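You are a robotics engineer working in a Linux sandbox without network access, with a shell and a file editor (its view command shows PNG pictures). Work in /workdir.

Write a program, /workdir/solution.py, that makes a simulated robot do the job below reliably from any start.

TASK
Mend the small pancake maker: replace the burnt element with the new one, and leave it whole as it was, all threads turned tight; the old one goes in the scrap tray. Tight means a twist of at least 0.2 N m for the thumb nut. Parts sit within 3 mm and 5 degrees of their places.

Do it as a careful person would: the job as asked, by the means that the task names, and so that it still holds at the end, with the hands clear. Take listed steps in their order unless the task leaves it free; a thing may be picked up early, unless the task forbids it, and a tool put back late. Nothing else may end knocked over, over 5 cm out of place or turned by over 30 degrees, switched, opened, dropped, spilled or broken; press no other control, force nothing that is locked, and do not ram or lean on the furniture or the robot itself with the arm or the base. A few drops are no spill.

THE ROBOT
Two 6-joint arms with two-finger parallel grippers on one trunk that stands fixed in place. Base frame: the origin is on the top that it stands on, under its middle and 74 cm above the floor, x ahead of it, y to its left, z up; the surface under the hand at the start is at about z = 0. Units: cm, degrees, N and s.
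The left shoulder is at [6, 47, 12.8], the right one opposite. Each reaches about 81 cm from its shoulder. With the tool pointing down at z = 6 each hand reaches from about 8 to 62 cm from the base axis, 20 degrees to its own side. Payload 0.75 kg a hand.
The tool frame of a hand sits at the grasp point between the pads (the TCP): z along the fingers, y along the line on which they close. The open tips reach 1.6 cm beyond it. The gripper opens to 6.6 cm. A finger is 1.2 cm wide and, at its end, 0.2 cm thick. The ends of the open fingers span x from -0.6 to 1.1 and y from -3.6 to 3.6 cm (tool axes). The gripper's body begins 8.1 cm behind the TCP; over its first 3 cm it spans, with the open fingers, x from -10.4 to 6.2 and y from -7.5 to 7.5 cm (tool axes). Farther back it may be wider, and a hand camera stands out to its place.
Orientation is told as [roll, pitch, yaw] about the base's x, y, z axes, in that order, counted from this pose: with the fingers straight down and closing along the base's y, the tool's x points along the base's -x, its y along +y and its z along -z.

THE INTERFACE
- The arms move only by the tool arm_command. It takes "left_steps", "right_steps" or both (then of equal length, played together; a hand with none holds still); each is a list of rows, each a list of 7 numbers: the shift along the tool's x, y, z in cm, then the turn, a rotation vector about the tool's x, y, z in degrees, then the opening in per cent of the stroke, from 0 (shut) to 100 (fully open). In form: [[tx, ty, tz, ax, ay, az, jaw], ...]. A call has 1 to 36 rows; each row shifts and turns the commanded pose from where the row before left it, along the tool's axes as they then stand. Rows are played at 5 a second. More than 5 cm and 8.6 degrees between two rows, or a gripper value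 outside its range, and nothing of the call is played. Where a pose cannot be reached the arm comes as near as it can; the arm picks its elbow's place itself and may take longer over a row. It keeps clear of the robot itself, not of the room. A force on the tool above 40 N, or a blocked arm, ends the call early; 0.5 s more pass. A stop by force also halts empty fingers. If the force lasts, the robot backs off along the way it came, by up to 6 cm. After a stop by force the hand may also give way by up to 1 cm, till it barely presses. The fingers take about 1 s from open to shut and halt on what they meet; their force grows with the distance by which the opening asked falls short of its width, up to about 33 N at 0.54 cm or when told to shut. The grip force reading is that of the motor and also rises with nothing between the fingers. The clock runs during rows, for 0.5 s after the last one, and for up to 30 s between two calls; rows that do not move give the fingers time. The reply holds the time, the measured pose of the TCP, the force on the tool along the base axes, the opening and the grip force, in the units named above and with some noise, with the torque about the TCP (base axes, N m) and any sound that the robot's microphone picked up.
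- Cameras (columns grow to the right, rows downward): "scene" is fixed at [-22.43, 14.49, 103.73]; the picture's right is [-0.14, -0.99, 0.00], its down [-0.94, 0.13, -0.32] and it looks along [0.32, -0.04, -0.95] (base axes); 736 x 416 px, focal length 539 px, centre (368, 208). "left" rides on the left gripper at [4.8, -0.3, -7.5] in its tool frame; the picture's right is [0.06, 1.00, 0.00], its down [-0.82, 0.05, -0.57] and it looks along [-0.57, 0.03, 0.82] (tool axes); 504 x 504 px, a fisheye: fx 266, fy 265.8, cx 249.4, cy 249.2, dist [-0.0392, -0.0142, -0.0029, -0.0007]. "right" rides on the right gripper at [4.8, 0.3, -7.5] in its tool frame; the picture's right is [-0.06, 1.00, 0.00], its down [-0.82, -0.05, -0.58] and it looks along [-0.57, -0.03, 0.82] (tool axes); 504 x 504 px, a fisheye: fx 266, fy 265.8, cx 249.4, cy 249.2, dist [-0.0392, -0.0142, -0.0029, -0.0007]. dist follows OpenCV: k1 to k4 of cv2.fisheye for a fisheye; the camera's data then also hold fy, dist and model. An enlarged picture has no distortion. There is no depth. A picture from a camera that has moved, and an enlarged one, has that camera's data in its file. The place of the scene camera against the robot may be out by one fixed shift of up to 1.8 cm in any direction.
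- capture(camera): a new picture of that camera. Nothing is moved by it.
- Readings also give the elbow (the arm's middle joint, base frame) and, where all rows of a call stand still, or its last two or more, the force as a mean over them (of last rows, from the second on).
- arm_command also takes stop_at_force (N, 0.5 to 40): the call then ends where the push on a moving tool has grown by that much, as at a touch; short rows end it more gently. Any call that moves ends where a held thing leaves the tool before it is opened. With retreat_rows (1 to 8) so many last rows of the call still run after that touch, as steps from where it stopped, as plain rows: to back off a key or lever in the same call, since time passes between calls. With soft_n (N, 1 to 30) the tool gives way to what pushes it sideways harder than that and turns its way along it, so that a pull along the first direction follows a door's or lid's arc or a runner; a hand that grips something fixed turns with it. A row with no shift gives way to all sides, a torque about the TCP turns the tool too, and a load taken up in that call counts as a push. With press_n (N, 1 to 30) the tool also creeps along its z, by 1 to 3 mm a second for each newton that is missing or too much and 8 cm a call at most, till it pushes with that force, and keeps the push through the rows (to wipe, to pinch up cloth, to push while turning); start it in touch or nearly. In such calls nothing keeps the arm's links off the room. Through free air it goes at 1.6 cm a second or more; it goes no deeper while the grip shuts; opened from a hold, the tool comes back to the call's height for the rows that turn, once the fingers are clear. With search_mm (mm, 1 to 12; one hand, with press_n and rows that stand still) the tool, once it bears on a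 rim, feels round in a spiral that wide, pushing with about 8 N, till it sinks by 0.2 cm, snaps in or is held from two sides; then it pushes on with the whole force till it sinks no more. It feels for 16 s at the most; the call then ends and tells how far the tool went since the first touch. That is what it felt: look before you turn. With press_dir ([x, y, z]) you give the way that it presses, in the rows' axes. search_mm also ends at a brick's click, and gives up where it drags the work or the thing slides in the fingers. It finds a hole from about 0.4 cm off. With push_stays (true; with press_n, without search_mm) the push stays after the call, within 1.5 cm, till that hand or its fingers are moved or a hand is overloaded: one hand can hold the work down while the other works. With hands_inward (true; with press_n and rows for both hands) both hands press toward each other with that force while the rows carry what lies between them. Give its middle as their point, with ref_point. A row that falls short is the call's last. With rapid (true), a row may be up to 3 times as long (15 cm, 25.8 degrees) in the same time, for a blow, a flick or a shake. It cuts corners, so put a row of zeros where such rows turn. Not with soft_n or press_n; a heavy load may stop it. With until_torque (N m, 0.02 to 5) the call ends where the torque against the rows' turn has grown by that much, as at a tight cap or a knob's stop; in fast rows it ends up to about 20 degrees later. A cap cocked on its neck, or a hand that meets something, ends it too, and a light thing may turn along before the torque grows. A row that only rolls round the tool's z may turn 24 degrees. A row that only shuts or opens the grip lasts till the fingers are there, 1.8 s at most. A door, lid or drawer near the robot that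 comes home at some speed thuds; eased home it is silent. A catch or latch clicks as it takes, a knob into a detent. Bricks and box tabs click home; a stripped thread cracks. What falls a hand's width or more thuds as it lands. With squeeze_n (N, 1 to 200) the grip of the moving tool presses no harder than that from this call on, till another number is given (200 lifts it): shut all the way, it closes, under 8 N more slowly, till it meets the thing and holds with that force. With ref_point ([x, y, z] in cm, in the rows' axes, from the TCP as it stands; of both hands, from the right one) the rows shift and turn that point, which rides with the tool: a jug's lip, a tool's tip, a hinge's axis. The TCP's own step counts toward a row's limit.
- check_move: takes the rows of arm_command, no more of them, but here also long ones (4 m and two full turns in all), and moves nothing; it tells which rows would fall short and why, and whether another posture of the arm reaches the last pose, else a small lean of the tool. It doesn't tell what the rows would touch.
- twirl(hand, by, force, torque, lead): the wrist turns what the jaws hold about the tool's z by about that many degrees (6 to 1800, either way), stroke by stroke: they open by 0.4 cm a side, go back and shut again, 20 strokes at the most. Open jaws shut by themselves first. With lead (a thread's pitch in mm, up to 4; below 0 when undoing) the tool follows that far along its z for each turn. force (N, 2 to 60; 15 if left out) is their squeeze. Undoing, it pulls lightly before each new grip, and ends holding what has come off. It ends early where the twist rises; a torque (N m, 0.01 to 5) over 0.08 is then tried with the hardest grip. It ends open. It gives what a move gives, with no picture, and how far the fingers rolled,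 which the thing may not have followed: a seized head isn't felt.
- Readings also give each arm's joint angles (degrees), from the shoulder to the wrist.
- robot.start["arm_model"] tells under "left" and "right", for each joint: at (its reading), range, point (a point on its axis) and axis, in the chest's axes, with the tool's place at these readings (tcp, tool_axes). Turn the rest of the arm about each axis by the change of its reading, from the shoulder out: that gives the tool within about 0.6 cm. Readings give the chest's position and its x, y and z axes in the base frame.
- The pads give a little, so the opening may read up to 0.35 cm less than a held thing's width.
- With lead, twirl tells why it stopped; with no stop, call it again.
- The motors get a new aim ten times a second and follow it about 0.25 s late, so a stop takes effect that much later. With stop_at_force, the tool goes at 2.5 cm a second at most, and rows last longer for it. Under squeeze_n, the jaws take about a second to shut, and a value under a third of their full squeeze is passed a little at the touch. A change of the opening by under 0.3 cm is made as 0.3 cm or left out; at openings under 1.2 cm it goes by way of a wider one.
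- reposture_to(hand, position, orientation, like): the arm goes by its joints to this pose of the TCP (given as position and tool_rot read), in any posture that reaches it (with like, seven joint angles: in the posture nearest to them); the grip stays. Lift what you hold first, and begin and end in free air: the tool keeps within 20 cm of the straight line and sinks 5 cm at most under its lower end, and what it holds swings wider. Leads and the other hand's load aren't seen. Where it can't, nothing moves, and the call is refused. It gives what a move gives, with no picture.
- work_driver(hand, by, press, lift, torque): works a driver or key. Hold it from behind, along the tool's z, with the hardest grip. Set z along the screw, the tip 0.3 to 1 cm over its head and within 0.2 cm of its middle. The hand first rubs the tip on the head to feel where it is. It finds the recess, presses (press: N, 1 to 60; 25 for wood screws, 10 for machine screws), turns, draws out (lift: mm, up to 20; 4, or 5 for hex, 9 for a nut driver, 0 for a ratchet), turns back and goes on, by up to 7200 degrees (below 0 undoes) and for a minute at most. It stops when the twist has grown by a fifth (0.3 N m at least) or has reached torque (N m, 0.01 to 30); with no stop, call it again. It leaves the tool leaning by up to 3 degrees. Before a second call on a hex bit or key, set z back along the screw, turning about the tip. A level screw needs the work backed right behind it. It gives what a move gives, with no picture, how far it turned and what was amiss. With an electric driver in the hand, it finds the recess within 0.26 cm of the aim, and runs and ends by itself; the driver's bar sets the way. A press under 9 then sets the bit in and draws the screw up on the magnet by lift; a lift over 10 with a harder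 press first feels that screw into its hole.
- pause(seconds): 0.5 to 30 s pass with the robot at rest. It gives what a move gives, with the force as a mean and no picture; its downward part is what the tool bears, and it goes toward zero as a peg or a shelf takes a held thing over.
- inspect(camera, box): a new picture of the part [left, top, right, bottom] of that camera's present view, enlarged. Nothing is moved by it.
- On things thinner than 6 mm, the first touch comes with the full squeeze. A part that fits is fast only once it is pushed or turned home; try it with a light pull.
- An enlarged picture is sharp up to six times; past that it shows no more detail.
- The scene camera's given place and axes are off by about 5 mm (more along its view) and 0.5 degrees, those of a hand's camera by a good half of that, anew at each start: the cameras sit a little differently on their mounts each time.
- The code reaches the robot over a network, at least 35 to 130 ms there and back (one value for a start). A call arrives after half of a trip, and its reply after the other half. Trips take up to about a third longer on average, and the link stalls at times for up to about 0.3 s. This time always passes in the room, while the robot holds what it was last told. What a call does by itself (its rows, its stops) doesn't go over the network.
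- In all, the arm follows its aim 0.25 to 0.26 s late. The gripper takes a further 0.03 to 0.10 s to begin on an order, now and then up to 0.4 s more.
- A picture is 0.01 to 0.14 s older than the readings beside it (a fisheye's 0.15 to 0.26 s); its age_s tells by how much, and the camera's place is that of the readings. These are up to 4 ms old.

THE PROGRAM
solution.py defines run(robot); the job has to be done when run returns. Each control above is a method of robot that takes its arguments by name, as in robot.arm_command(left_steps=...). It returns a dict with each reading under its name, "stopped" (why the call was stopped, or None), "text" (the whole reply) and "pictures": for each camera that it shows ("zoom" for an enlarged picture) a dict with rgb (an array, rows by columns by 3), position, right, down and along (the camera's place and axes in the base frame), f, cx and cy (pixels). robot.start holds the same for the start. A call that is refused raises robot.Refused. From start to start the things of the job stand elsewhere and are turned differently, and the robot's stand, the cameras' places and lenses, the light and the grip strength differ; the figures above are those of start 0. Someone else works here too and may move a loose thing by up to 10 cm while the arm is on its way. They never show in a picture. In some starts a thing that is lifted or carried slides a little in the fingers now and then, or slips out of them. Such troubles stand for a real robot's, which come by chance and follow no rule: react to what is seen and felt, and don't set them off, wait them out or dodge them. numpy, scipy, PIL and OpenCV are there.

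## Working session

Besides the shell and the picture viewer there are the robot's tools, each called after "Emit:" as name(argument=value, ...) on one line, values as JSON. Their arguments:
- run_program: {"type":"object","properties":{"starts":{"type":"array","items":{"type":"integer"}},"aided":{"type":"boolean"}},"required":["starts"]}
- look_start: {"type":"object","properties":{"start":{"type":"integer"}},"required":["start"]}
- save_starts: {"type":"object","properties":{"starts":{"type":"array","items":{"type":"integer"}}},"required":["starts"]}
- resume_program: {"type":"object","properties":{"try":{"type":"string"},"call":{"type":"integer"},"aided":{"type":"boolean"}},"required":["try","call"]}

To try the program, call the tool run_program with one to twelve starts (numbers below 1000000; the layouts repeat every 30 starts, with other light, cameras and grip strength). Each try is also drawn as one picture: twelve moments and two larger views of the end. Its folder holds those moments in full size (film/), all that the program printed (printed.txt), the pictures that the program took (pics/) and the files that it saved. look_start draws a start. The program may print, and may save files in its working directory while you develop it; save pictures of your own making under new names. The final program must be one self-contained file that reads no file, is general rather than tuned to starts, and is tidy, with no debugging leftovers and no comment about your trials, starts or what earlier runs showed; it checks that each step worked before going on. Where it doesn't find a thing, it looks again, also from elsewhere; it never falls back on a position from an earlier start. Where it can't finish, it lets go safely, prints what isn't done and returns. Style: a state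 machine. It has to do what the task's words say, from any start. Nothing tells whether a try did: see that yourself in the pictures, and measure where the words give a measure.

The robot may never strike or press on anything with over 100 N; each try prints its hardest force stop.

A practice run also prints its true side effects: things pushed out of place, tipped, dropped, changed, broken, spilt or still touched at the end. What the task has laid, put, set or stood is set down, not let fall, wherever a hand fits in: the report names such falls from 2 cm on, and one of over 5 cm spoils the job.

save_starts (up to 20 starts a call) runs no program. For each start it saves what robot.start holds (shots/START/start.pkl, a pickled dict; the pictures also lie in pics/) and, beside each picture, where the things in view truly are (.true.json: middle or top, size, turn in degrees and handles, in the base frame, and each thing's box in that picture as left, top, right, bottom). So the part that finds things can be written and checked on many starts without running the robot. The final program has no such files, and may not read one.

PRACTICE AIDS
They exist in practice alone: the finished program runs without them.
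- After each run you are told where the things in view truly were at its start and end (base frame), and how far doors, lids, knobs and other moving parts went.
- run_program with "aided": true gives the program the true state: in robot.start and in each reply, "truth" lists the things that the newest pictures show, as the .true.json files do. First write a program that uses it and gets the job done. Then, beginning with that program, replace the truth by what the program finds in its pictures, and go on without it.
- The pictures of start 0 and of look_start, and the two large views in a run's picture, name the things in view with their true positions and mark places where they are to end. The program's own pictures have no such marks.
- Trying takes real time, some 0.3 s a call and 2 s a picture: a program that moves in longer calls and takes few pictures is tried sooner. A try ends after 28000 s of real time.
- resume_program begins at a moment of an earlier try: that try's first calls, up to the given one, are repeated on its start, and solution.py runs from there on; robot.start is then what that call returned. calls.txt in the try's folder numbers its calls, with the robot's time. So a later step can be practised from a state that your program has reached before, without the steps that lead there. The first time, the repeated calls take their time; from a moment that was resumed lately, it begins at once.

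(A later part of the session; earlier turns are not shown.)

```bash
cd /workdir && sed -n 272,570p src/p6_job.py
```

```text
    def stroke(self, grasps, angle, back, drifts):
        """Rolls the hands that hold the nuts by an angle, anticlockwise if positive, then opens and rolls them back."""
        rows, jaw = {}, 100 * NUT_OPENING / STROKE
        for hand in grasps:
            rise = PITCH * angle / 360 * UP
            grasps[hand] = shifted(grasps[hand], rise)
            rows[hand] = (roll_rows(angle, 0) + [[0.0] * 7, [0.0] * 6 + [jaw]] + roll_rows(back[hand], jaw)
                          + [[*(rise + 0.5 * drifts[hand]) @ grasps[hand][:3, :3], 0, 0, 0, jaw]])
            self.release(hand)
        stopped = self.play(rows)
        for hand in grasps:
            self.threaded[hand] -= angle
        if stopped:
            raise Setback("a stroke was stopped: " + stopped)

    def spin_nuts(self, grasps, total, span):
        """Turns the nuts on their studs by about an angle, in strokes of whole facets so that no grip twists them."""
        while abs(total) >= FACET:
            angle = math.copysign(max(1, min(abs(total), span) // FACET) * FACET, total)
            drifts = {hand: (grasp - self.arms[hand].pose)[:3, 3] for hand, grasp in grasps.items()}
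            self.take_nuts(grasps)
            self.stroke(grasps, angle, dict.fromkeys(grasps, -angle), drifts)
            total -= angle

    def undo_nuts(self):
        """Unscrews the nuts, pulling lightly in the last stroke so that they leave their threads."""
        hands = list(self.threaded)
        if not hands:
            return "gather_nuts" if self.strays() else "take_plate_off"
        for hand, height in self.see_nuts(hands).items():
            self.threaded[hand] = max(self.threaded[hand], min(THREAD, THREAD - 360 * (height + 0.05) / PITCH))
        low, high = self.roll_range(hands)
        self.spin_nuts(self.reach_for_nuts(hands, low), max(0.0, min(self.threaded.values()) - 20), high - low)
        self.take_nuts(hands)
        self.nudge({hand: 0.35 * UP for hand in hands})
        self.play({hand: roll_rows(32, 0, 0.25) + roll_rows(high - low - 32, 0) for hand in hands}, until_torque=0.25)
        for hand in hands:
            self.threaded[hand] = max(0.0, self.threaded[hand] + low)
        return "lift_nuts"

    def lift_nuts(self):
        """Lifts the nuts a little and sees whether they have left their studs; lets go of those that have not."""
        height, hands = PLATE_TOP + 1.4 + NUT_GRASP[2, 3], list(self.loads)
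        self.move({hand: raised(self.arms[hand].pose, height) for hand in hands}, 0.6, rest=0)
        self.play({hand: roll_rows(-yaw_of(self.arms[hand].pose @ frame(axes=DOWN)), 0) + [[0.0] * 7] for hand in hands})
        stuck = []
        for hand in hands:
            view = self.check_hold(hand, NUT_IN_HAND)
            held = view.tool @ self.nuts[hand].grip
            found = fit([view], LIDDED, self.maker, NEAR, (1, 1, 1, 3, 3, 3), [(NUT, held)])
            if found.good and (inverse(found.pose @ seat(hand)) @ held)[2, 3] < 0.8:
                stuck.append(hand)
            else:
                self.threaded.pop(hand, None)
        self.move({hand: shifted(self.arms[hand].pose, (0.5 - self.height_over(hand, self.maker @ seat(hand))) * UP) for hand in stuck}, 0.4)
        self.let_go(stuck)
        self.back_off(stuck)
        return "park_nuts"

    def park_nuts(self):
        """Stands the nuts that are in the hands on the table."""
        hands = list(self.loads)
        self.travel({hand: self.nut_places[hand] @ backed_off(NUT_GRASP, 0.8) for hand in hands}, NUT_TRAVEL, 3.0)
        self.move({hand: shifted(self.arms[hand].pose, -(self.height_over(hand, np.eye(4)) + 0.05) * UP) for hand in hands}, 0.5)
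        self.let_go(hands)
        self.back_off(hands)
        return "undo_nuts"

    def fetch_nuts(self, hands):
        self.travel({hand: flat(*self.nuts[hand].pose[:2, 3]) @ backed_off(NUT_GRASP, 4.5) for hand in hands}, rest=2, opening=STROKE)
        for hand in hands:
            nut, last, view = self.nuts[hand], flat(*self.nuts[hand].pose[:2, 3]), self.look(hand)
            found = fit([view], NUT, last, WIDE[1:])
            if not found.good or found.share < 0.72 or shows_brass(view, found.pose):
                self.lose(nut, last)
                raise Setback("a nut does not stand where it did")
            nut.pose = flat(*found.pose[:3, 3])
        self.reach_for_nuts(hands)
        self.take_nuts(hands)

    def see_stud(self, hand):
        """Where the seat round a hand's stud is, as that hand's camera has it."""
        view = self.check_hold(hand, (0.2, 0.2, 0.15, 0.5, 0.5, 0.01))
        others = [(NUT, view.tool @ self.nuts[hand].grip)]
        guess = self.see_maker(view, LIDDED, others) @ seat(hand)
        found = fit([view], STUD, guess, CLOSE, (0.15, 0.15, 0.02, 0.1, 0.1, 0.01), others)
        return (found.pose if found.good else guess)[:3, 3]

    def set_nuts_on(self):
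        """Brings the nuts to the studs, slides them about under a light push till they sink, and starts them."""
        if self.strays() and set(self.loads) <= set(self.strays()):
            return "gather_nuts"
        hands = [hand for hand in HANDS if hand not in self.threaded and hand not in self.strays()]
        if not hands:
            return "tighten_nuts"
        if any(hand not in self.loads for hand in hands):
            self.fetch_nuts([hand for hand in hands if hand not in self.loads])
        self.travel({hand: self.maker @ seat(hand) @ frame((2.2, 0, 0)) @ backed_off(NUT_GRASP, 1.8) for hand in hands},
                    NUT_TRAVEL, 3.0, rest=2)
        studs = {hand: self.see_stud(hand) for hand in hands}

        def offset(hand):
            return (self.arms[hand].pose @ self.nuts[hand].grip)[:3, 3] - studs[hand]

        def push(hand, force):
            return -0.025 * max(0.0, force - self.arms[hand].force[2]) * UP

        for height in (1.5, 1.15, 0.8, 0.45):
            self.move({hand: pointing_down(*studs[hand] + height * UP - DOWN @ self.nuts[hand].grip[:3, 3]) for hand in hands}, 0.4, rest=2)
        for aim in NUT_SEARCH:
            caught = [hand for hand in hands if offset(hand)[2] > NUT_SUNK]
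            if caught:
                self.nudge({hand: np.r_[np.clip(2.0 * (aim - offset(hand)[:2]), -0.3, 0.3), 0] + push(hand, 5) for hand in caught})
        self.nudge({hand: push(hand, 8) for hand in hands})
        angle = self.roll_range(hands)[0]
        self.play({hand: roll_rows(angle, 0) for hand in hands}, until_torque=0.25)
        sunk = [hand for hand in hands if offset(hand)[2] < NUT_SUNK]
        self.nudge({hand: (0.25 if hand in sunk else 1.5) * UP for hand in hands})
        self.threaded.update(dict.fromkeys(sunk, -angle))
        self.let_go(sunk)
        self.back_off(sunk, 3.0)
        if sunk != hands:
            raise Setback("a nut does not go onto its stud")
        return "tighten_nuts"

    def twist(self, hand, span):
        """Rolls a hand that holds its nut clockwise, by a span at most, till the nut is tight; gives the angle rolled."""
        arm = self.arms[hand]
        start = arm.joints[5]
        self.play({hand: roll_rows(-5, 0) + [[0.0] * 7] * 2})
        friction = min(0.1, arm.moment[2])
        self.play({hand: roll_rows(50 - span, 0, step=12)}, until_torque=0.1)
        for _ in range(20):
            if abs(arm.joints[5] - start) > span - 15 or not arm.holds(NUT_WIDTH) or hand in self.tight:
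                break
            missing = NUT_TORQUE + friction - arm.moment[2]
            if self.play({hand: roll_rows(-np.clip(missing / TORQUE_PER_DEGREE + 2, 2, 14), 0, step=7) + [[0.0] * 7] * 2}):
                raise Setback("a hand was stopped while tightening")
            if arm.moment[2] - friction >= NUT_TORQUE:
                self.tight.add(hand)
        return abs(arm.joints[5] - start)

    def tighten_nuts(self):
        """Runs the nuts down, then tightens one at a time while the other hand holds the maker still by the other."""
        if len(self.threaded) < 2:
            return "set_nuts_on"
        self.see_nuts(HANDS)
        low, high = self.roll_range(HANDS)
        grasps = self.reach_for_nuts(HANDS, high)
        self.spin_nuts(grasps, min(0.0, max(self.threaded.values()) + 70 - THREAD), high - low)
        for _ in range(4):
            self.take_nuts(HANDS)
            rolled = {hand: 0.0 if hand in self.tight else self.twist(hand, high - low) for hand in HANDS}
            for hand in HANDS:
                self.threaded[hand] += rolled[hand]
            if len(self.tight) == 2:
                self.let_go(HANDS)
                return "check_work"
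            self.stroke(grasps, 0.0, rolled, dict.fromkeys(HANDS, 0.0))
        raise Setback("a nut does not get tight")

    def check_work(self):
        """Sees that the nuts are down on the plate, and takes the hands away."""
        self.back_off(HANDS, 3.0)
        if max(self.see_nuts(HANDS).values()) > 0.45:
            self.tight.clear()
            raise Setback("a nut is not down on the plate")
        self.travel({hand: self.rest(hand) for hand in HANDS})
        print("The pancake maker is mended.")

    # ------------------------------------------------------------ a nut that has fallen or been moved

    def strays(self):
        return [hand for hand, nut in self.nuts.items() if nut in self.lost]

    def find_nut(self, hand):
        """Looks for a hand's nut on the table and on the maker, however it lies."""
        last, others, lookouts = self.nuts[hand].pose, [(LIDDED, self.maker)], []
        for x, y in NUT_LOOKOUTS:
            poses = [self.arms[hand].eased(flat(*last[:2, 3] + (x, y * SIDE[hand]), 0, yaw) @ pointing_down(4, 0, 15, 0, 20))
                     for yaw in (0, 45, -45, 90, -90)]
            efforts = [self.effort(hand, pose) + 0.3 * rank for rank, pose in enumerate(poses)]
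            lookouts += [(hand, poses[np.argmin(efforts)])] if min(efforts) < 25 else []
        for view in self.views_round(last, lookouts):
            for thing in {self.nuts[other(hand)], self.new} - self.lost:
                if thing.part is NUT or self.plate.pose is None:
                    view.blank_ball(apply(thing.pose, thing.part.middle), 0.7 * thing.width)
            found = best_of(search_stray_nuts(view, 0.0, around(last, STRAY), others)
                            + search_stray_nuts(view, PLATE_TOP, around(self.maker, 9) | around(self.maker @ seat(hand), 4), others))
            if found:
                return found.pose
        raise Setback("a nut is not to be seen")

    def nut_spot_costs(self, hand, spots):
        """What it costs for a hand's nut to stand at these spots."""
        space = self.room.space(NUT_AREA, spots, np.r_[self.taken(self.nuts[hand]), discs(PLATE_AREA, self.plate_place)])
        return 6 * np.maximum(0, 1.2 - space) ** 2 + [self.effort(hand, spot @ NUT_GRASP) for spot in spots]

    def pinch_costs(self, hand, tools):
        """What it costs a hand to be at these poses, where it leans low over the table and may be close to other things."""
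        arm, nut, costs = self.arms[hand], self.nuts[hand], []
        taken, bodies = self.taken(nut), [(LIDDED, self.maker), (TRAY, self.tray), (NUT, self.nuts[other(hand)].pose)]
        for tool in tools:
            body = carried(GRIPPER_BODY, tool)
            low = GRIPPER_BODY[body[:, 2] - body[:, 3] < 5.0]
            space = self.room.space(low, tool, taken) if len(low) else np.inf
            gap = min((solid.distance(balls[:, :3]) - balls[:, 3]).min() for part, pose in bodies
                      for balls in [carried(np.r_[FINGERS, GRIPPER_BODY], inverse(pose) @ tool)] for solid in part.solids)
            inward = 20 - np.linalg.norm(body[:, :2] - arm.shoulder[:2], axis=1).min()
            failures = sum(np.abs(tool - failed)[:3, :3].max() < 0.3 and length((tool - failed)[:3, 3]) < 3 for failed in nut.tried)
            costs.append(arm.strain(tool) + arm.contortion(tool) + self.room.crowding(np.r_[GRIPPER_BODY, WRIST], tool)
                         + 6 * max(0.0, 2.0 - space) ** 2 + 100 * max(0.0, 0.5 - gap) ** 2 + max(0.0, inward) ** 2
                         + 3 * RETRY_COST * failures)
        return np.array(costs)

    def righting_spot(self, hand):
        """A free spot of the table round which a hand has room to lean far over, both ways."""
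        stud = self.maker @ seat(hand)
        spots = np.array([flat(x, y) for x, y in GRID[::7, ::7][around(stud, 26)[::7, ::7]] if SIDE[hand] * (y - stud[1, 3]) > -3])
        costs = self.nut_spot_costs(hand, spots) + 0.1 * np.linalg.norm((spots - stud)[:, :2, 3], axis=1)
        near = np.argsort(costs)[:16]
        for lean in (max(NUT_LEANS), min(NUT_LEANS)):
            costs[near] += [self.pinch_costs(hand, pinches(apply(spot, NUT.middle), range(0, 360, 30), [lean])).min() for spot in spots[near]]
        return spots[near[costs[near].argmin()]]

    def right_nut(self, hand):
        """Takes a stray nut leaning one way and stands it up leaning the other; if it lies badly for that, lays it better first."""
        nut = self.nuts[hand]
        self.nut_places[hand] = self.righting_spot(hand)
        places = pinches(apply(self.nut_places[hand], (0, 0, 1.25)), range(0, 360, 20))
        efforts = self.pinch_costs(hand, places)
        leaning = -places[:, :3, 2] * [1, 1, 0]
        leaning = unit(leaning) * (np.linalg.norm(leaning, axis=1, keepdims=True) > 0.55)

        def endings(axis):
            """The cost of each way to put the nut down, given its axis in the hand."""
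            axes = places[:, :3, :3] @ axis
            again = 2 * RELAY_COST + np.where(axes @ leaning.T > 0.96, efforts, 500).min(axis=1)
            return efforts + np.select([axes[:, 2] > 0.98, np.abs(axes[:, 2]) < 0.2], [0, again], np.inf)

        if not nut.hand:
            yaws = heading(nut.pose[:3, 2]) + np.arange(0, 360, 90 if abs(nut.pose[2, 2]) < 0.7 else 30)
            tools = pinches(apply(nut.pose, (0, 0, 1.2 + 0.3 * nut.pose[2, 2])), yaws)
            costs = self.pinch_costs(hand, tools) + [endings(nut.pose[:3, 2] @ tool[:3, :3]).min() for tool in tools]
            nut.tried.append(tools[costs.argmin()])
            self.pinch_nut(hand, inverse(nut.pose) @ nut.tried[-1])
            nut.tried.pop()
        nut.tried.append(places[endings(nut.grip[:3, 2]).argmin()])
        self.travel({hand: shifted(nut.tried[-1], 1.2 * UP)}, NUT_TRAVEL, 3.0, rest=2)
        self.move({hand: nut.tried[-1]}, 0.4, rest=2)
        nut.tried.pop()
        self.let_go([hand])
        self.move({hand: shifted(self.arms[hand].pose, 4.0 * UP)}, 1.5, rest=0)

    def pinch_nut(self, hand, grasp):
        """Takes a stray nut with the fingertips, easing them off the table first if they have touched it."""
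        arm, nut = self.arms[hand], self.nuts[hand]
        self.travel({hand: backed_off(nut.pose @ grasp, 5.0)}, pace=3.0, rest=2, opening=NUT_OPENING)
        found = fit_stray_nut(self.look(hand), nut.pose, [(LIDDED, self.maker)], 0.4)
        if found.share < 0.5 or found.pose[:3, 2] @ nut.pose[:3, 2] < 0.8:
            raise Setback("a nut does not lie as it did")
        nut.pose = found.pose
        self.settle({hand: backed_off(nut.pose @ grasp, 2.5)}, 0.15, rest=2)
        self.move({hand: nut.pose @ grasp}, 0.6, rest=2)
        if arm.force[2] > 6:
            self.nudge({hand: (0.1 + 0.025 * arm.force[2]) * UP})
        self.take({hand: nut}, squeeze_n=200)
        self.move({hand: backed_off(nut.pose @ grasp, 3.0)}, 1.0)

    def gather_nuts(self):
        """Brings the stray nuts, one move at a time, to stand upright where their hands can take them."""
        if not self.strays():
            return TAKEN_UP_AT.get(self.current, self.current)
        hand = min(self.strays(), key=lambda hand: hand not in self.loads)
        nut = self.nuts[hand]
        if not nut.hand:
            nut.pose = self.find_nut(hand)
            spot = flat(*nut.pose[:2, 3])
            on_stud = length((nut.pose - self.maker @ seat(hand))[:3, 3]) < 1.0
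            well_placed = length((spot - self.nut_places[hand])[:2, 3]) < 2 or self.nut_spot_costs(hand, spot[None])[0] < 15
            if tilt_of(nut.pose) < 10 and (on_stud or nut.pose[2, 3] < 1 and well_placed):
                self.threaded.update({hand: 0.0} if on_stud else {})
                self.lost.remove(nut)
                return "gather_nuts"
        self.right_nut(hand)
        return "gather_nuts"

    # ------------------------------------------------------------ the plate

    def spot(self, hand, thing, others=()):
        """Sees where a thing now lies; gives the view, or None if it had to be looked for from elsewhere."""
        view, last = self.look(hand), thing.pose
        found = fit([view], thing.part, last, NEAR, others=others)
        if not found.good or found.share < 0.72:
            found = best_of([found, fit([view], thing.part, last, WIDE, others=others), search(view, thing.part, around(last, 14))])
        thing.pose = found.pose if found else self.locate(thing.part, last)
        if thing is self.plate:
            thing.pose = facing(thing.pose, yaw_of(last))
```

```bash
cd /workdir && cat src/p5_hands.py src/p2_parts.py
```

```text
# ---------------------------------------------------------------- handling things

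TRAVEL_HEIGHT, STRAY = 11.0, 25.0
LOOKOUTS = [(14, 17, 20), (24, 6, 22), (14, 6, 22), (30, 22, 22), (24, 40, 22), (-2, 20, 22)]


class Thing:
    """A loose part: where it was last seen and, while it is held, how it sits in the hand."""

    def __init__(self, part, width, area, pose=None):
        self.part, self.width, self.area, self.pose = part, width, area, pose
        self.hand = self.grip = None
        self.tried = []


def best_of(fits):
    return max((found for found in fits if found and found.good), key=lambda found: found.merit, default=None)


def carried(area, grip):
    """An area of balls in the axes of the tool that holds it."""
    return np.column_stack([apply(grip, area[:, :3]), area[:, 3]])


def other(hand):
    return HANDS[hand == "left"]


class Handler(Rig):
    """Moves the hands about the table, and finds, takes up and sets down things."""

    def __init__(self, robot):
        super().__init__(robot)
        self.room = None
        self.loads, self.lost = {}, set()

    def rest(self, hand):
        return self.arms[hand].eased(pointing_down(19, 27 * SIDE[hand], 16, -45 * SIDE[hand]))

    def way(self, hand, start, goal, height, load=None):
        """Waypoints up to a height, across and down, keeping the hand and its load clear of tall things; and their cost."""
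        arm = self.arms[hand]
        first, last = arm.eased(raised(start, height)), arm.eased(raised(goal, height))
        if self.room is None:
            return [first, last, goal], 0.0

        def crowding(poses):
            cost = self.room.crowding(GRIPPER_BODY, poses).max()
            return cost if load is None else 0.3 * cost + 2 * self.room.crowding(load, poses).max()

        detours = [[], [frame(first[:3, 3], last[:3, :3])], [frame(last[:3, 3], first[:3, :3])]]
        for aside in (6 * turn((0, 0, side))[0] for side in range(0, 360, 90)):
            detours += [[frame((first[:3, 3] + last[:3, 3]) / 2 + aside, end[:3, :3])] for end in (first, last)]
            detours += [[frame(pivot[:3, 3] + aside, end[:3, :3]) for end in (first, last)] for pivot in (first, last)]
        unavoidable, ways = crowding(np.array([first, last])), []
        for detour in detours:
            across = [first, *map(arm.eased, detour), last]
            passed = np.concatenate([arm.between(a, b) for a, b in zip(across, across[1:])])
            cost = crowding(passed) + 3 * max(0, *[arm.elbow_out(pose) for pose in passed[::2]]) ** 2
            ways.append((across + [goal], cost + 0.3 * len(detour)))
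            if cost < unavoidable + 0.3:
                break
        return min(ways, key=lambda way: way[1])

    def travel(self, goals, height=TRAVEL_HEIGHT, pace=4.0, **options):
        """Takes hands, with what they hold, over the low things to poses; an idle hand makes way first."""
        for hand in HANDS:
            if hand not in goals and hand not in self.loads and self.miss(hand, self.rest(hand)) > 5.0:
                self.move({hand: self.way(hand, self.arms[hand].pose, self.rest(hand), TRAVEL_HEIGHT)[0]}, rest=0)
        routes = {}
        for hand, goal in goals.items():
            load = carried(self.loads[hand].area, self.loads[hand].grip) if hand in self.loads else None
            routes[hand] = self.way(hand, self.arms[hand].pose, goal, height, load)[0] if self.miss(hand, goal) > 2.0 else [goal]
        self.move(routes, pace, **options)

    def views_round(self, last, first=()):
        """Views of the table from one lookout after another: some given ones, then those nearest to a place."""
        lookouts = [(hand, pointing_down(x, y * SIDE[hand], z, 0, 25)) for x, y, z in LOOKOUTS for hand in HANDS[::-1]]
        if last is not None:
            lookouts.sort(key=lambda lookout: length((lookout[1] - last)[:2, 3]))
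        for hand, lookout in [*first, *lookouts]:
            if hand not in self.loads and (self.room is None or lookout[0, 3] < 20 or self.room.crowding(GRIPPER_BODY, lookout) < 20):
                self.travel({hand: self.arms[hand].eased(lookout)}, rest=2, opening=STROKE)
                yield self.look(hand)

    def locate(self, part, last=None, region=True):
        """Looks for a part from over the table; near its last place, if it has one."""
        for view in self.views_round(last):
            found = search(view, part, region if last is None else region & around(last, STRAY))
            if found:
                return found.pose
        raise Setback(part.name + " is not to be seen")

    def take(self, things, **options):
        """Shuts the hands on things, and checks that each is held."""
        self.grip(things, 0, **options)
        for hand, thing in things.items():
            arm = self.arms[hand]
            if not arm.holds(thing.width):
                raise Setback(f"the fingers did not close on {thing.part.name} as they should")
            thing.hand, thing.grip = hand, inverse(arm.pose) @ thing.pose
            self.loads[hand] = thing

    def let_go(self, hands):
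        self.play({hand: [[0.0] * 6 + [100 * min(STROKE, self.arms[hand].opening + 1.4) / STROKE]] * 2 for hand in hands})
        for hand in list(hands):
            self.release(hand)

    def release(self, hand):
        thing = self.loads.pop(hand, None)
        if thing:
            thing.pose, thing.hand = self.arms[hand].pose @ thing.grip, None

    def lose(self, thing, last):
        thing.pose = last
        self.lost.add(thing)

    def check_hold(self, hand, slack, others=(), view=None, part=None):
        """Sees how the held thing now sits in the fingers."""
        thing = self.loads[hand]
        view, part = view or self.look(hand), part or thing.part
        found = fit([view], part, view.tool @ thing.grip, NEAR, slack, others)
        if not found.good:
            found = fit([view], part, view.tool @ thing.grip, WIDE, 3 * np.array(slack), others)
        if not self.arms[hand].holds(thing.width):
            raise Setback(thing.part.name + " has slipped out")
        if found.good:
            thing.grip = inverse(view.tool) @ found.pose
        return view

    def tool_for(self, hand, pose):
        """Where a hand must be for the thing that it holds to have a pose."""
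        return pose @ inverse(self.loads[hand].grip)

    def height_over(self, hand, place):
        return (inverse(place) @ self.arms[hand].pose @ self.loads[hand].grip)[2, 3]

    def let_down(self, hand, place, heights):
        """Lowers the held thing over a place, step by step; tells whether it got as far as it should."""
        for height in heights:
            self.move({hand: self.tool_for(hand, shifted(place, height * UP))}, 0.2, rest=2)
            if self.height_over(hand, place) > height + 0.25:
                return False
        return True

    def feel_way(self, hand, place, height):
        """Feels round with the held thing where it has caught on a rim; tells whether it sank to a height."""
        down = -self.arms[hand].pose[2, :3]
        self.play({hand: [[0.0] * 7] * 2}, press_n=8, search_mm=3, press_dir=down.tolist())
        return self.height_over(hand, place) < height

    def back_off(self, hands, distance=4.0):
        self.move({hand: self.arms[hand].eased(backed_off(self.arms[hand].pose, distance)) for hand in hands}, 3.0, rest=0)


# ---------------------------------------------------------------- the parts
# Each is modelled where it sits in the whole maker: z from the table, studs along y, the front panel toward -x.

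SIDE = {"left": 1, "right": -1}
STUD_Y, STUD_TOP, RIM, PLATE_TOP = 10.4, 5.8, 4.48, 4.9
HANDLE_Y, HANDLE_BOTTOM = 14.4, 3.3
SOCKET_TOP, PIN_TIP, RING_Z = 2.7, 1.5, 4.07
NUT_HEIGHT, NUT_WIDTH, BLOCK_WIDTH, HANDLE_WIDTH = 2.2, 2.55, 4.2, 2.4
TRAY_FLOOR = 0.4

HOUSING = [Drum("red", 0, 0, 8.6, (1.35, RIM), bore=7.78), Drum("", 0, 0, 7.78, (0, 1.35)),
           Box("dark", -8.9, 0, (1.4, 6.0), (1.45, 3.9), 0.3), Box("dark", 8.8, 0, (0.9, 2.8), (0.8, 3.0), 0.1),
           *[Box("red", 0, side * 10.0, (3.0, 3.3), (2.8, RIM), 0.05) for side in (1, -1)]]
STUDS = [Drum("grey", 0, side * STUD_Y, 0.3, (RIM, STUD_TOP), step=0.3) for side in (1, -1)]
SOCKET = [Box("", 0, 0, (2.8, 4.6), (1.35, SOCKET_TOP)),
          *[Drum("dark", 0, side * 1.2, 0.29, (SOCKET_TOP - 0.3, SOCKET_TOP + 0.02)) for side in (1, -1)]]
LID = [Drum("dark", 0, 0, 8.6, (RIM, PLATE_TOP)), Strap("dark", (2.8, 27.4), (RIM, PLATE_TOP), [(0, STUD_Y), (0, -STUD_Y)], 0.39),
       *[Box("dark", 0, side * HANDLE_Y, (4.4, HANDLE_WIDTH), (HANDLE_BOTTOM, 5.13), 0.35) for side in (1, -1)]]


def knob(y, seat):
    top = seat + NUT_HEIGHT
    return [Drum("pale", 0, y, 1.24, (seat + 0.55, top), step=0.25), Drum("dark", 0, y, 0.31, (top - 0.3, top + 0.02))]


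def lying(block_height, tip=(0, 0, 0)):
    """An element's pose with the middle of its block at some height over the origin, tipped by a turn."""
    return frame((0, 0, block_height), turn(tip)) @ frame((0, 0, -3.6))


def element(name, tube_look, tube_radius, block_look, blob_look):
    leg = np.array([[1.1, 1.2, RING_Z], [4.64, 1.2, RING_Z], [5.09, 1.75, RING_Z]])
    path = np.r_[leg, arc(0, 0, RING_Z, 5.6, 25.5, 334.5), leg[::-1] * [1, -1, 1]]
    solids = [Tube(tube_look, path, tube_radius), Box(block_look, 0, 0, (2.2, BLOCK_WIDTH), (2.75, 4.42), 0.22, 0.2)]
    rests = [ON_ITS_PINS, lying(2.6)] + [lying(2.3, (angle * x, angle * y, 0)) for angle in (10, 20)
                                         for x, y in ((1, 0), (-1, 0), (0, 1), (0, -1))]
    return Part(name, solids, (0, 0, 3.6), (blob_look, 1.2, 2.6), rests, (2, 2, 1, 12, 12, 15), 70)


ON_ITS_PINS = lying(1.98, (0, 22, 0))
PLATE_RESTS = [frame((0, 0, -HANDLE_BOTTOM)), np.eye(4)] + [frame((0, 0, 3), turn((tip, 0, 0))) @ frame((0, 0, -RIM)) for tip in (9, -9)]
MAKER = Part("the maker", HOUSING + LID + knob(STUD_Y, PLATE_TOP) + knob(-STUD_Y, PLATE_TOP), (0, 0, RIM),
             ("dark", 8.0, PLATE_TOP), least=90)
LIDDED = Part("the maker", HOUSING + LID + STUDS, (0, 0, RIM), ("dark", 8.0, PLATE_TOP), least=60)
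BASE = Part("the open maker", HOUSING + STUDS + SOCKET, (0, 0, RIM), ("grey", 7.0, 3.0), least=40)
PLATE = Part("the plate", LID, (0, 0, RIM), ("dark", 8.0, 3.0), PLATE_RESTS, (2, 2, 1, 6, 3, 6), 40, 0.6, True)
PLATE_HELD = Part(PLATE.name, LID, (2, HANDLE_Y, 4.2), faint=True)
NUT = Part("a thumb nut", knob(0, 0), (0, 0, 1.4), ("pale", 1.1, 1.8), slack=(2, 2, 0.3, 2, 2, 0.01), least=22)
STRAY_NUT = Part(NUT.name, knob(0, 0) + [Drum("yellow", 0, 0, 0.8, (0, 0.55), step=0.2)], NUT.middle, least=24, share=0.65)
NUT_RESTS = [np.eye(3), turn((180, 0, 0))] + [turn((0, 0, yaw)) @ turn((0, 90, 0)) for yaw in range(0, 360, 30)]
STUD = Part("a stud", [Drum("pale", 0, 0, 0.29, (0, STUD_TOP - PLATE_TOP - 0.04), step=0.15)], (0, 0, 0.5), least=8)
OLD = element("the burnt element", "dark", 0.34, "brown", "brown")
NEW = element("the new element", "grey", 0.28, "grey", "pale")
NEW_INSIDE = Part(NEW.name, NEW.solids, NEW.middle, least=60, share=0.5, faint=True)
TRAY = Part("the scrap tray", [Box("yellow", 0, 0, (15.8, 16.8), (0, 3.6), 0.5, 0.6)], (0, 0, 2), ("yellow", 7.5, 2.0))


def shows_brass(view, nut):
    """Whether the top of what looks like an upright nut is yellower in the middle, as its brass collar is even where it glares."""
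    rings = view.read(view.rgb, view.project(np.array([apply(nut, arc(0, 0, NUT_HEIGHT, radius)) for radius in (0.55, 1.0)]))) + 1
    inner, outer = np.median(np.log(rings[..., 2] / rings[..., 1]), axis=1)
    return inner < outer - 0.05


def fit_stray_nut(view, guess, others, rise=0.2):
    """Fits a nut that stands or lies on a level surface."""
    upward = np.abs(guess[2, :3]) > 0.7
    found = fit([view], STRAY_NUT, guess, NEAR, np.r_[np.where(upward, rise, 2), np.where(upward, 25, 2)[:2], 0.01], others)
    if tilt_of(found.pose) < 20 and shows_brass(view, found.pose):
        found.pose = found.pose @ frame((0, 0, NUT_HEIGHT), turn((180, 0, 0)))
    return found


def search_stray_nuts(view, level, region, others):
    """Fits a nut, in each way that it may rest on a level, to the patches in a region that could be one."""
    middles = blobs(view, "pale", 1.1, level + 1.7, region, 3) + blobs(view, "yellow", 0.8, level + 2.0, region, 1)
    return [fit_stray_nut(view, frame((*middle, level + 1.25), axes) @ frame(-NUT.middle), others)
            for middle in middles for axes in NUT_RESTS]
```

```bash
cd /workdir && cat /tmp/o3.py | head -30; cat build.py; sed -n 1,200p dev/tail.py | cut -c1-200 | head -130; ls runs/052_start13 | head -30; ls runs/052_start13/fits | tail -70 | head -20
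```

```text
import sys,glob,os,re,json; os.chdir('/tmp'); sys.path.insert(0,'/tmp')
from soldev import *
import soldev; soldev.print=lambda *a:0
from PIL import Image
import builtins; print=builtins.print
job,_=load(sorted(glob.glob('/workdir/runs/051_start1/ck_*gather_nuts.pkl'))[1]); job.lost={job.nuts['left']}
for k in (103,113):
    pf=f'/workdir/runs/051_start1/pics/{k}_left.png'; s=json.load(open(pf[:-3]+'json')); s['rgb']=np.array(Image.open(pf).convert('RGB')); v=Shot(job.arms['left'],s).view()
    f=best_of(search_stray_nuts(v,0,around(frame((35,15,0)),4),[(LIDDED,job.maker)])); print(apply(f.pose,NUT.middle),tilt_of(f.pose),f.share)
job.nuts['left'].pose=f.pose
class Stop(Exception): pass
def pn(h,g): print(T6(job.nuts[h].pose@g),job.nut_places[h][:2,3]); raise Stop
job.pinch_nut=pn
for i in range(2):
    t=time.time()
    try: job.right_nut('left')
    except Stop: print(time.time()-t)
import sys,glob
src=''.join(open(f).read() for f in sorted(glob.glob('/workdir/src/p*.py')))
if len(sys.argv)>1:
    src+='\n\nDEV='+repr(dict(a.split('=') for a in sys.argv[1:] if '=' in a))+'\n'+open('/workdir/dev/tail.py').read()
    for a in sys.argv[1:]:
        if a.endswith('.py'): src+='\n'+open(a).read()
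compile(src,'solution.py','exec')
open('/workdir/solution.py','w').write(src); print('built',src.count('\n'),'lines')
# ---- dev tail
import pickle,time,glob,os,sys,traceback,io
np.set_printoptions(precision=2,suppress=True,linewidth=200)
import builtins
T0=time.time()
def print(*a,**k):
    with open('log.txt','a') as f: builtins.print(*a,file=f)
def P6(p): return np.r_[p[:3,3],turn_of(p[:3,:3])]
def T6(p): return np.r_[p[:3,3],turn_of(p[:3,:3]@DOWN)]
class Tap:
    def __init__(s,robot,n=0): s.r=robot; s.start=robot.start; s.n=n; s.truth={}; s.t=robot.start.get('t',0); s.last=robot.start; s.note(robot.start)
    def note(s,r):
        k={}
        for t in r.get('truth') or []:
            if 'centre' in t: k.setdefault(t['name'],[]).append(t)
        s.truth.update(k)
    def __getattr__(s,name):
        f=getattr(s.r,name)
        def g(**k):
            if time.time()-T0>float(DEV.get('real',1600)) or s.t>1100: print('TIME GUARD'); raise Halt
            try: r=f(**k)
            except s.r.Refused as e: print('REFUSED',name,e); raise Halt
            s.n+=1; s.note(r); s.t=r.get('t',s.t)
            if 'left_position' in r:
                s.last=r
                extra=[l for l in r['text'].split('\n') if any(w in l for w in('heard','reach','short','clear of'))]
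                if DEV.get("v")=="1" or r.get('stopped') or extra:
                    hs=[h for h in HANDS if k.get(h+'_steps') or k.get('hand')==h] or HANDS
                    print(f'   [{s.n} {s.t:.1f}]',name,max(len(k.get(h+'_steps',[])) for h in HANDS),{a:b for a,b in k.items() if 'steps' not in a},*[f"{h[0]}:{r[h+'_position']} F{r[h+'_ft_force']} M{
                if name in('twirl',) or 'search_mm' in k or 'until_torque' in k and DEV.get('v'): print('      ',[l for l in r['text'].split('\n') if not l.startswith(('left_','right_','chest','t:'))]
            return r
        return g if callable(f) and name!='Refused' else f
def _named(): return {k:v for k,v in globals().items() if isinstance(v,Part)}
class Pk(pickle.Pickler):
    def persistent_id(s,o):
        if isinstance(o,Tap): return 'robot'
        if isinstance(o,Part): return next((k for k,v in _named().items() if v is o),None)
        if isinstance(o,type) and globals().get(o.__name__) is o and o.__module__==Part.__module__: return 'class '+o.__name__
class Up(pickle.Unpickler):
    def persistent_load(s,i): return s.tap if i=='robot' else globals()[i.split()[-1]]
def dump(o,f):
    with open(f,'wb') as fh: Pk(fh).dump(o)
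def load(f,tap=None):
    u=Up(open(f,'rb')); u.tap=tap; return u.load()
TAP=None; FITS=[]
def tr(*names,fresh=True):
    if fresh: TAP.capture(camera='scene')
    for n,ts in TAP.truth.items():
        if any(a in n for a in names):
            for t in ts: print('      TRUE',n,t['centre'],'yaw',t['yaw'],'tilt',t['tilt'],{k:v for k,v in t.items() if k not in('name','centre','yaw','tilt','size','box','foot_top_z')} or '')
def draw(view,items,k=2):
    im=cv2.resize(np.clip(view.rgb-6,0,255).astype(np.uint8)[...,::-1]*(0.7+0.3*(view.valid[...,None]>0)).astype(np.float32),None,fx=k,fy=k,interpolation=cv2.INTER_CUBIC).clip(0,255).astype(np.uint8)
    im=np.ascontiguousarray(im)
    for model,pose,o in items:
        P,O,L=model.outline(apply(inverse(pose),view.pose[:3,3]),[(a.solids,inverse(pose)@b) for a,b in o])
        if not len(P): continue
        px=view.project(apply(pose,P)); n=unit(view.project(apply(pose,P+.02*O))-px); f,c,u=find_edges(view,px,n,L,2.5,model.faint)
        for p,ff,cc,uu in zip(px,f,c,u):
            if uu: cv2.circle(im,tuple(int(v) for v in ((p+.5)*k-.5)*16),20,(0,255,0) if cc>.2 and abs(ff)<1.5 else (255,0,255),-1,cv2.LINE_AA,4)
    return im
_fit,_search,_depth=fit,search,[0]
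def _report(kind,views,part,f,others=()):
    name=next((k for k,v in _named().items() if v is part),type(part).__name__)
    if f is None: print(f'   ({TAP.n}) {kind} {name}: none'); return
    print(f'   ({TAP.n}) {kind} {name}: {P6(f.pose)} mid {apply(f.pose,part.middle)} share {f.share:.2f} n {f.count}'+('' if f.good else ' BAD'))
    if DEV.get('draw','1')=='1':
        os.makedirs('fits',exist_ok=True); FITS.append(0)
        cv2.imwrite(f'fits/{TAP.n:03d}_{len(FITS):03d}_{name}.jpg',draw(views[-1],[(part,f.pose,others)]),[1,85])
def fit(views,part,guess,reaches=NEAR,slack=None,others=()):
    f=_fit(views,part,guess,reaches,slack,others)
    if not _depth[0] and TAP: _report('fit',views,part,f,others)
    return f
def search(view,part,*a,**k):
    _depth[0]+=1
    try: f=_search(view,part,*a,**k)
    finally: _depth[0]-=1
    if TAP: _report('search',[view],part,f)
    return f
def show(job,*hs):
    for h in hs or HANDS: a=job.arms[h]; print('     ',TAP.n,h,T6(a.pose),'F',a.force,'M',a.moment,'o',a.opening)
def mapimg(job,f='map.png'):
    ims=[]
    for d in(job.room.table,job.room.air):
        im=np.where(d[...,None]>0,np.uint8([90,160,90]),np.uint8([40,40,40])).astype(np.uint8); im=cv2.resize(im,None,fx=3,fy=3,interpolation=0)
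        for (x,y,r) in job.taken(): cv2.circle(im,(int((y+60)*6),int((x+25)*6)),int(r*6),(0,255,255),1)
        ims.append(im[::-1,::-1])
    cv2.imwrite(f,np.hstack(ims))
class Halt(BaseException): pass
def _wrap(state):
    f=getattr(Job,state)
    def g(job):
        print(f'== {state} at call {TAP.n} t {TAP.t:.0f} real {time.time()-T0:.0f}'); dump((job,state),f'ck_{TAP.n:03d}_{state}.pkl')
        job.nrec=getattr(job,'nrec',0)+(state=='recover')
        if state=='recover' and TAP.truth: tr('maker','plate','nut','element','tray')
        if DEV.get('stop')==state or job.nrec>int(DEV.get('rec',6)): raise Halt
        nxt=f(job)
        if state=='plan_places': mapimg(job); print('plate place',P6(job.plate_place),[P6(p)[:2] for p in job.nut_places.values()])
        return nxt
    setattr(Job,state,g)
for _s in ['recover','gather_nuts']+[x for v in STAGES.values() for x in v]: _wrap(_s)
def _after(cls,name,h):
    f=getattr(cls,name)
    def g(s,*a,**k):
        r=f(s,*a,**k); h(s,r,*a); return r
    setattr(cls,name,g)
_after(Job,'plan_move',lambda s,r,*a: print('plan',r[0],T6(r[1]),P6(r[2])))
_after(Job,'watch_plate',lambda s,r,*a: print('holes',r.ravel()))
_after(Job,'see_nuts',lambda s,r,*a: print('nut heights',np.array(list(r.values())),np.array(list(s.threaded.values()))))
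_after(Job,'twist',lambda s,r,h,*a: print('twist',h,round(r),s.arms[h].moment[2],s.tight))
_after(Job,'let_down',lambda s,r,h,pl,hs: print('down',hs,r,P6(inverse(pl)@s.arms[h].pose@s.loads[h].grip),s.arms[h].force))
_after(Job,'press_home',lambda s,r: print('pressed',r,s.heard,[a.force for a in s.arms.values()]))
_after(Job,'lift_plate',lambda s,r: TAP.truth and tr('plate','maker'))
_after(Rig,'nudge',lambda s,r,sh: print('nudged',*[f'{h[0]} {T6(s.arms[h].pose)[:3]} Fz {s.arms[h].force[2]}' for h in sh]))
def run(robot):
    global TAP
    if 'ck' in DEV:
        f=glob.glob('/workdir/runs/%03d_*/ck_*%s*.pkl'%(int(DEV['ck'].split(':')[0]),DEV['ck'].split(':')[1]))[0]
        TAP=Tap(robot,int(os.path.basename(f)[3:6])); job,state=load(f,TAP); print('resumed',f); job.__dict__.setdefault('heard',''); job.__dict__.setdefault('lost',[])
        if 'left_position' in robot.start:
            for a in job.arms.values(): a.update(robot.start); a.upper_arm=length(a.points[2]-a.shoulder)
    else: TAP=Tap(robot); job,state=Job(TAP),'survey'
    t0=time.time()
    import threading; w=threading.Timer(float(DEV.get('real',1600))+100,lambda: os._exit(3)); w.daemon=True; w.start()
    try: job.run(DEV.get('state',state))
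    except Halt: pass
    except Exception: print(traceback.format_exc()); builtins.print(traceback.format_exc()[-400:])
    builtins.print('END',TAP.n); print('END call',TAP.n,'t',TAP.t,'real',round(time.time()-t0))
calls.txt
ck_000_survey.pkl
ck_016_plan_places.pkl
ck_016_undo_nuts.pkl
ck_049_lift_nuts.pkl
ck_053_park_nuts.pkl
ck_054_recover.pkl
ck_057_park_nuts.pkl
ck_062_gather_nuts.pkl
ck_062_undo_nuts.pkl
ck_076_gather_nuts.pkl
ck_078_gather_nuts.pkl
ck_078_plan_places.pkl
ck_078_take_plate_off.pkl
ck_078_undo_nuts.pkl
ck_105_scrap_old.pkl
ck_123_scrap_old.pkl
ck_140_fit_new.pkl
ck_140_scrap_old.pkl
ck_154_fit_new.pkl
ck_166_plug_in.pkl
ck_167_recover.pkl
ck_184_fit_new.pkl
ck_205_recover.pkl
ck_208_fit_new.pkl
ck_231_recover.pkl
ck_234_fit_new.pkl
ck_255_recover.pkl
ck_258_fit_new.pkl
ck_281_recover.pkl
016_013_MAKER.jpg
016_014_MAKER.jpg
016_015_MAKER.jpg
016_016_MAKER.jpg
016_017_MAKER.jpg
016_018_MAKER.jpg
016_019_MAKER.jpg
016_020_MAKER.jpg
016_021_MAKER.jpg
016_022_TRAY.jpg
016_023_TRAY.jpg
016_024_TRAY.jpg
016_025_NEW.jpg
018_026_LIDDED.jpg
018_027_NUT.jpg
019_028_LIDDED.jpg
019_029_NUT.jpg
052_030_NUT.jpg
052_031_LIDDED.jpg
053_032_NUT.jpg
```

```bash
cd /workdir && sed -n 150,389p src/p1_view.py
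```

```text
        self.lines = [along_path(arc(x, y, z, r), min(step, r / 2)) for z in heights for r in (radius, bore) if r]

    def edges(self, eye):
        toward = eye[:2] - self.middle
        spread = math.acos(min(1.0, self.radius / (length(toward) + 1e-9)))
        angles = math.atan2(toward[1], toward[0]) + np.array([-spread, spread])
        feet = self.middle + self.radius * np.column_stack([np.cos(angles), np.sin(angles)])
        return self.lines + [along_path([[*foot, z] for z in self.heights], self.step) for foot in feet]

    def within(self, eye, rays, radius):
        offset = eye[:2] - self.middle
        square = (rays[:, :2] ** 2).sum(axis=1) + 1e-12
        middle = -(rays[:, :2] @ offset) / square
        reach = middle ** 2 - (offset @ offset - radius ** 2) / square
        half = np.sign(reach) * np.sqrt(np.abs(reach))
        return middle - half, middle + half

    def hit(self, eye, rays, core):
        top, bottom = slab(eye[2], rays[:, 2], self.heights[0] + 0.01, self.heights[1] - 0.01)
        enter, leave = self.within(eye, rays, self.radius - 0.015)
        enter, leave = np.maximum(enter, top), np.minimum(leave, bottom)
        if self.bore:
            near, far = self.within(eye, rays, self.bore + 0.015)
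            enter = np.where((near < enter) & (enter < far), far, enter)
        return np.where((enter < leave) & (enter > 0), enter, np.inf)

    def distance(self, points):
        beside = np.linalg.norm(points[:, :2] - self.middle, axis=1) - self.radius
        return np.hypot(beside.clip(0), points[:, 2] - np.clip(points[:, 2], *self.heights))


class Strap(Box):
    """A flat box with upright holes through it."""

    def __init__(self, look, size, heights, holes, radius):
        super().__init__(look, 0, 0, size, heights, step=0.25)
        self.holes = [Drum(look, x, y, radius, heights, step=0.2) for x, y in holes]
        self.lines += [line for hole in self.holes for line in hole.lines]

    def hit(self, eye, rays, core):
        depth = super().hit(eye, rays, core)
        top, bottom = slab(eye[2], rays[:, 2], self.low[2] + 0.01, self.high[2] - 0.01)
        for hole in self.holes:
            near, far = hole.within(eye, rays, hole.radius + 0.015)
            depth = np.where((near < top) & (top < far), np.where(far < bottom, far, np.inf), depth)
        return depth


class Tube:
    def __init__(self, look, path, radius, step=0.4):
        self.look, self.fillet = look, radius
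        self.lines = [along_path(path, step)]

    def edges(self, eye):
        return self.lines

    def hit(self, eye, rays, core):
        offsets = self.lines[0][0] - eye
        depth = rays @ offsets.T
        inside = (offsets ** 2).sum(axis=1) - depth ** 2 < (1.2 * self.fillet) ** 2
        return np.where(inside, depth + 2 * self.fillet * core, np.inf).min(axis=1)


def first_hit(bodies, eye, rays, core=False):
    """How far each ray gets, and the look of what it meets; bodies are pairs of solids and a pose."""
    depths, looks = [np.full(len(rays), 1e6)], [""]
    for solids, pose in bodies:
        local_eye, local_rays = apply(inverse(pose), eye), rays @ pose[:3, :3]
        depths += [solid.hit(local_eye, local_rays, core) for solid in solids]
        looks += [solid.look for solid in solids]
    return np.min(depths, axis=0), np.array(looks)[np.argmin(depths, axis=0)]


class Part:
    """A rigid thing made of solids; those without a look only hide what is behind them.

    blob (look, radius, point) is the patch by which it is spotted, rests are the ways it may lie.
    """

    def __init__(self, name, solids, middle, blob=None, rests=(np.eye(4),), slack=(2, 2, 0.4, 1, 1, 6), least=40, share=0.55,
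                 faint=False):
        self.name, self.solids, self.middle = name, solids, np.array(middle, float)
        self.blob, self.rests, self.slack = blob, rests, slack
        self.least, self.share, self.faint = least, share, faint

    def outline(self, eye, others=()):
        """The edges seen from a point: places, outward directions and looks, all in the part's own axes."""
        pieces = [(*line, solid) for solid in self.solids if solid.look for line in solid.edges(eye)]
        points, tangents = (np.vstack([piece[i] for piece in pieces] * 2) for i in (0, 1))
        looks = np.array([piece[2].look for piece in pieces for _ in piece[0]] * 2)
        fillets = np.array([piece[2].fillet for piece in pieces for _ in piece[0]] * 2)[:, None]
        tangents[len(points) // 2:] *= -1
        outward = unit(np.cross(tangents, points - eye))
        distance = np.linalg.norm(points - eye, axis=1)
        bodies = [(self.solids, np.eye(4)), *others]
        margin = 0.008 * distance[:, None]
        seen = first_hit(bodies, eye, unit(points - eye), core=True)[0] > distance - 0.05
        seen &= first_hit(bodies, eye, unit(points - 0.5 * margin * outward - eye))[1] == looks
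        depth, beyond = first_hit(bodies, eye, unit(points + (1.42 * fillets + margin) * outward - eye))
        seen &= (beyond != looks) & (depth > distance - 1.0)
        return (points + fillets * outward)[seen], outward[seen], looks[seen]


class OpenFingers:
    """The outline of both open fingers, in the tool's axes."""
    middle, slack, least, share, faint = np.array([4.8, 0, -7.5]), (0.3,) * 6, 30, 0.4, False

    def __init__(self, opening):
        self.paths = [along_path((FINGER + [0, opening / 2, 0]) * [1, side, 1], 0.2) for side in (1, -1)]

    def outline(self, eye, others=()):
        points = np.vstack([path for path, _ in self.paths])
        tangents = np.vstack([self.paths[0][1], -self.paths[1][1]])
        return points, unit(np.cross(points - eye, tangents)), np.array(["dark"] * len(points))


# ---------------------------------------------------------------- finding parts in pictures

WIDE, NEAR, CLOSE = (24, 16, 11, 7, 4, 2.5), (12, 8, 5, 3, 2.5), (6, 4, 2.5)


def find_edges(view, pixels, normals, looks, reach, faint):
    """For each point the offset along its normal at which its look ends, and how clearly it does.

    With faint, a step in brightness counts a little even where the look goes on.
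    """
    offsets = np.arange(-reach - 2, reach + 2.1, 0.5)
    lines = pixels[:, None] + offsets[:, None] * normals[:, None]
    share = np.zeros(lines.shape[:2], np.float32)
    for look in set(looks):
        share[looks == look] = view.read(view.maps[look], lines[looks == look])
    colours = view.read(view.rgb, lines)
    usable = view.read(view.valid, lines) > 0
    slope = np.linalg.norm(colours[:, 5:-3] - colours[:, 3:-5], axis=2)
    step = faint * share[:, :-8] * ramp(slope / colours[:, 4:-4].sum(axis=2).clip(100), 0.005, 0.03)
    drop = np.maximum(share[:, :-8] - share[:, 8:], 0.4 * step) * usable[:, :-8] * usable[:, 8:]
    score = drop * np.sqrt(slope) * (1 - 0.5 * (offsets[4:-4] / reach) ** 2)
    best = np.clip(score.argmax(axis=1), 2, score.shape[1] - 3)
    rows = np.arange(len(best))[:, None]
    window = best[:, None] + np.arange(-2, 3)
    weights = slope[rows, window] ** 3 + 1e-6
    found = (offsets[4:-4][window] * weights).sum(axis=1) / weights.sum(axis=1)
    return found, drop[rows[:, 0], best], usable[:, len(offsets) // 2]


class Fit:
    """A fitted pose, with the share and the number of outline points matched and the pose's uncertainty."""

    def __init__(self, part, pose, share=0.0, count=0, information=None):
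        self.pose, self.share, self.count, self.information = pose, share, count, information
        self.good = share > part.share and count >= part.least
        self.merit = share * share * count


def fit(views, part, guess, reaches=NEAR, slack=None, others=()):
    """Moves a part from a guessed pose until its outline lies on the edges in the pictures.

    slack holds how far the guess may be off: three shifts and three turns in the part's own axes.
    """
    slack, change = np.asarray(part.slack if slack is None else slack, float), np.zeros(6)
    pivot = frame(part.middle)

    def posed(values):
        return guess @ pivot @ frame(values[:3], turn(values[3:])) @ inverse(pivot)

    def misses(values):
        at = posed(values)
        return np.concatenate([((v.project(apply(at, p)) - q) * n).sum(axis=1) for v, p, q, n, _ in matches])

    for reach in reaches:
        matches, in_view, pose = [], 0, posed(change)
        nearby = [(other.solids, inverse(pose) @ place) for other, place in others]
        for view in views:
            points, outward, looks = part.outline(apply(inverse(pose), view.pose[:3, 3]), nearby)
            if len(points):
                pixels = view.project(apply(pose, points))
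                normals = unit(view.project(apply(pose, points + 0.02 * outward)) - pixels)
                found, clarity, usable = find_edges(view, pixels, normals, looks, reach, part.faint and reach < 7)
                clear = clarity > 0.2
                in_view += usable.sum()
                matches.append((view, points[clear], (pixels + found[:, None] * normals)[clear], normals[clear],
                                ramp(clarity[clear], 0, 0.6)))
        if sum(len(match[1]) for match in matches) < 8:
            return Fit(part, pose)
        clarity = np.concatenate([match[4] for match in matches])
        miss = misses(change)
        slopes = np.column_stack([(misses(change + 0.01 * axis) - miss) / 0.01 for axis in np.eye(6)])
        step = np.zeros(6)
        for scale in np.geomspace(reach, max(0.8, reach / 5), 6):
            weights = clarity / (1 + ((miss + slopes @ step) / scale) ** 2) ** 2 / max(1.5, reach / 2) ** 2
            information = slopes.T @ (weights[:, None] * slopes) + np.diag(slack ** -2)
            step = -np.linalg.solve(information, slopes.T @ (weights * miss) + change / slack ** 2)
        change = change + step
    count = int((np.abs(miss + slopes @ step) < 1.5).sum())
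    return Fit(part, posed(change), count / in_view, count, information)


def blobs(view, look, radius, height, region, most=4):
    """The middles of the patches of a look and a size that stand out from their surroundings."""
    values, seen = view.from_above(look, height)
    span = int(1.6 * radius / GRID_STEP) + 4
    distance = np.hypot(*np.mgrid[-span:span + 1, -span:span + 1]) * GRID_STEP
    means = []
    for mask in (distance <= radius, (distance > 1.2 * radius + 0.8) & (distance <= 1.5 * radius + 1.8)):
        kernel = (mask / mask.sum()).astype(np.float32)
        cover = cv2.filter2D(seen.astype(np.float32), -1, kernel)
        means.append(cv2.filter2D(values * seen, -1, kernel) / np.maximum(cover, 0.6))
    contrast, middles = (means[0] - means[1]) * region, []
    while len(middles) < most and contrast.max() > 0.2:
        middles.append(GRID[np.unravel_index(contrast.argmax(), contrast.shape)])
        contrast[np.linalg.norm(GRID - middles[-1], axis=2) < radius + 2] = 0
    return middles


def around(pose, radius):
    """The cells of the table's grid near a pose."""
    return np.linalg.norm(GRID - pose[:2, 3], axis=2) < radius


def search(view, part, region=True, slack=None):
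    """Looks for a part anywhere in a region of the table; gives the best fit, or None."""
    look, radius, height = part.blob
    points, outward, looks = part.outline(part.middle + 40 * UP)
    probes = np.stack([points - 0.3 * outward, points + 0.8 * outward])[:, ::2]
    maps = {name: cv2.GaussianBlur(view.maps[name] * view.valid, (0, 0), 2.0) for name in set(looks)}
    nudges = [(0, 0), (0.5, 0), (-0.5, 0), (0, 0.5), (0, -0.5)]
    fits = []
    for middle in blobs(view, look, radius, height, region):
        poses = np.array([flat(*(middle + nudge), 0, yaw) @ rest
                          for rest in part.rests for yaw in range(0, 360, 12) for nudge in nudges])
        pixels = view.project(np.einsum("nij,spj->nspi", poses[:, :3, :3], probes) + poses[:, None, None, :3, 3])
        score = np.zeros(len(poses))
        for name, image in maps.items():
            values = view.read(image, pixels[:, :, looks[::2] == name])
            score += (values[:, 0] - values[:, 1]).sum(axis=1)
        for _ in range(3):
            best = poses[score.argmax()]
            fits.append(fit([view], part, best, WIDE[1:], slack))
            score[np.einsum("nij,ij->n", poses[:, :3, :3], best[:3, :3]) > 2.8] = -np.inf
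    return max((found for found in fits if found.good), key=lambda found: found.merit, default=None)
```

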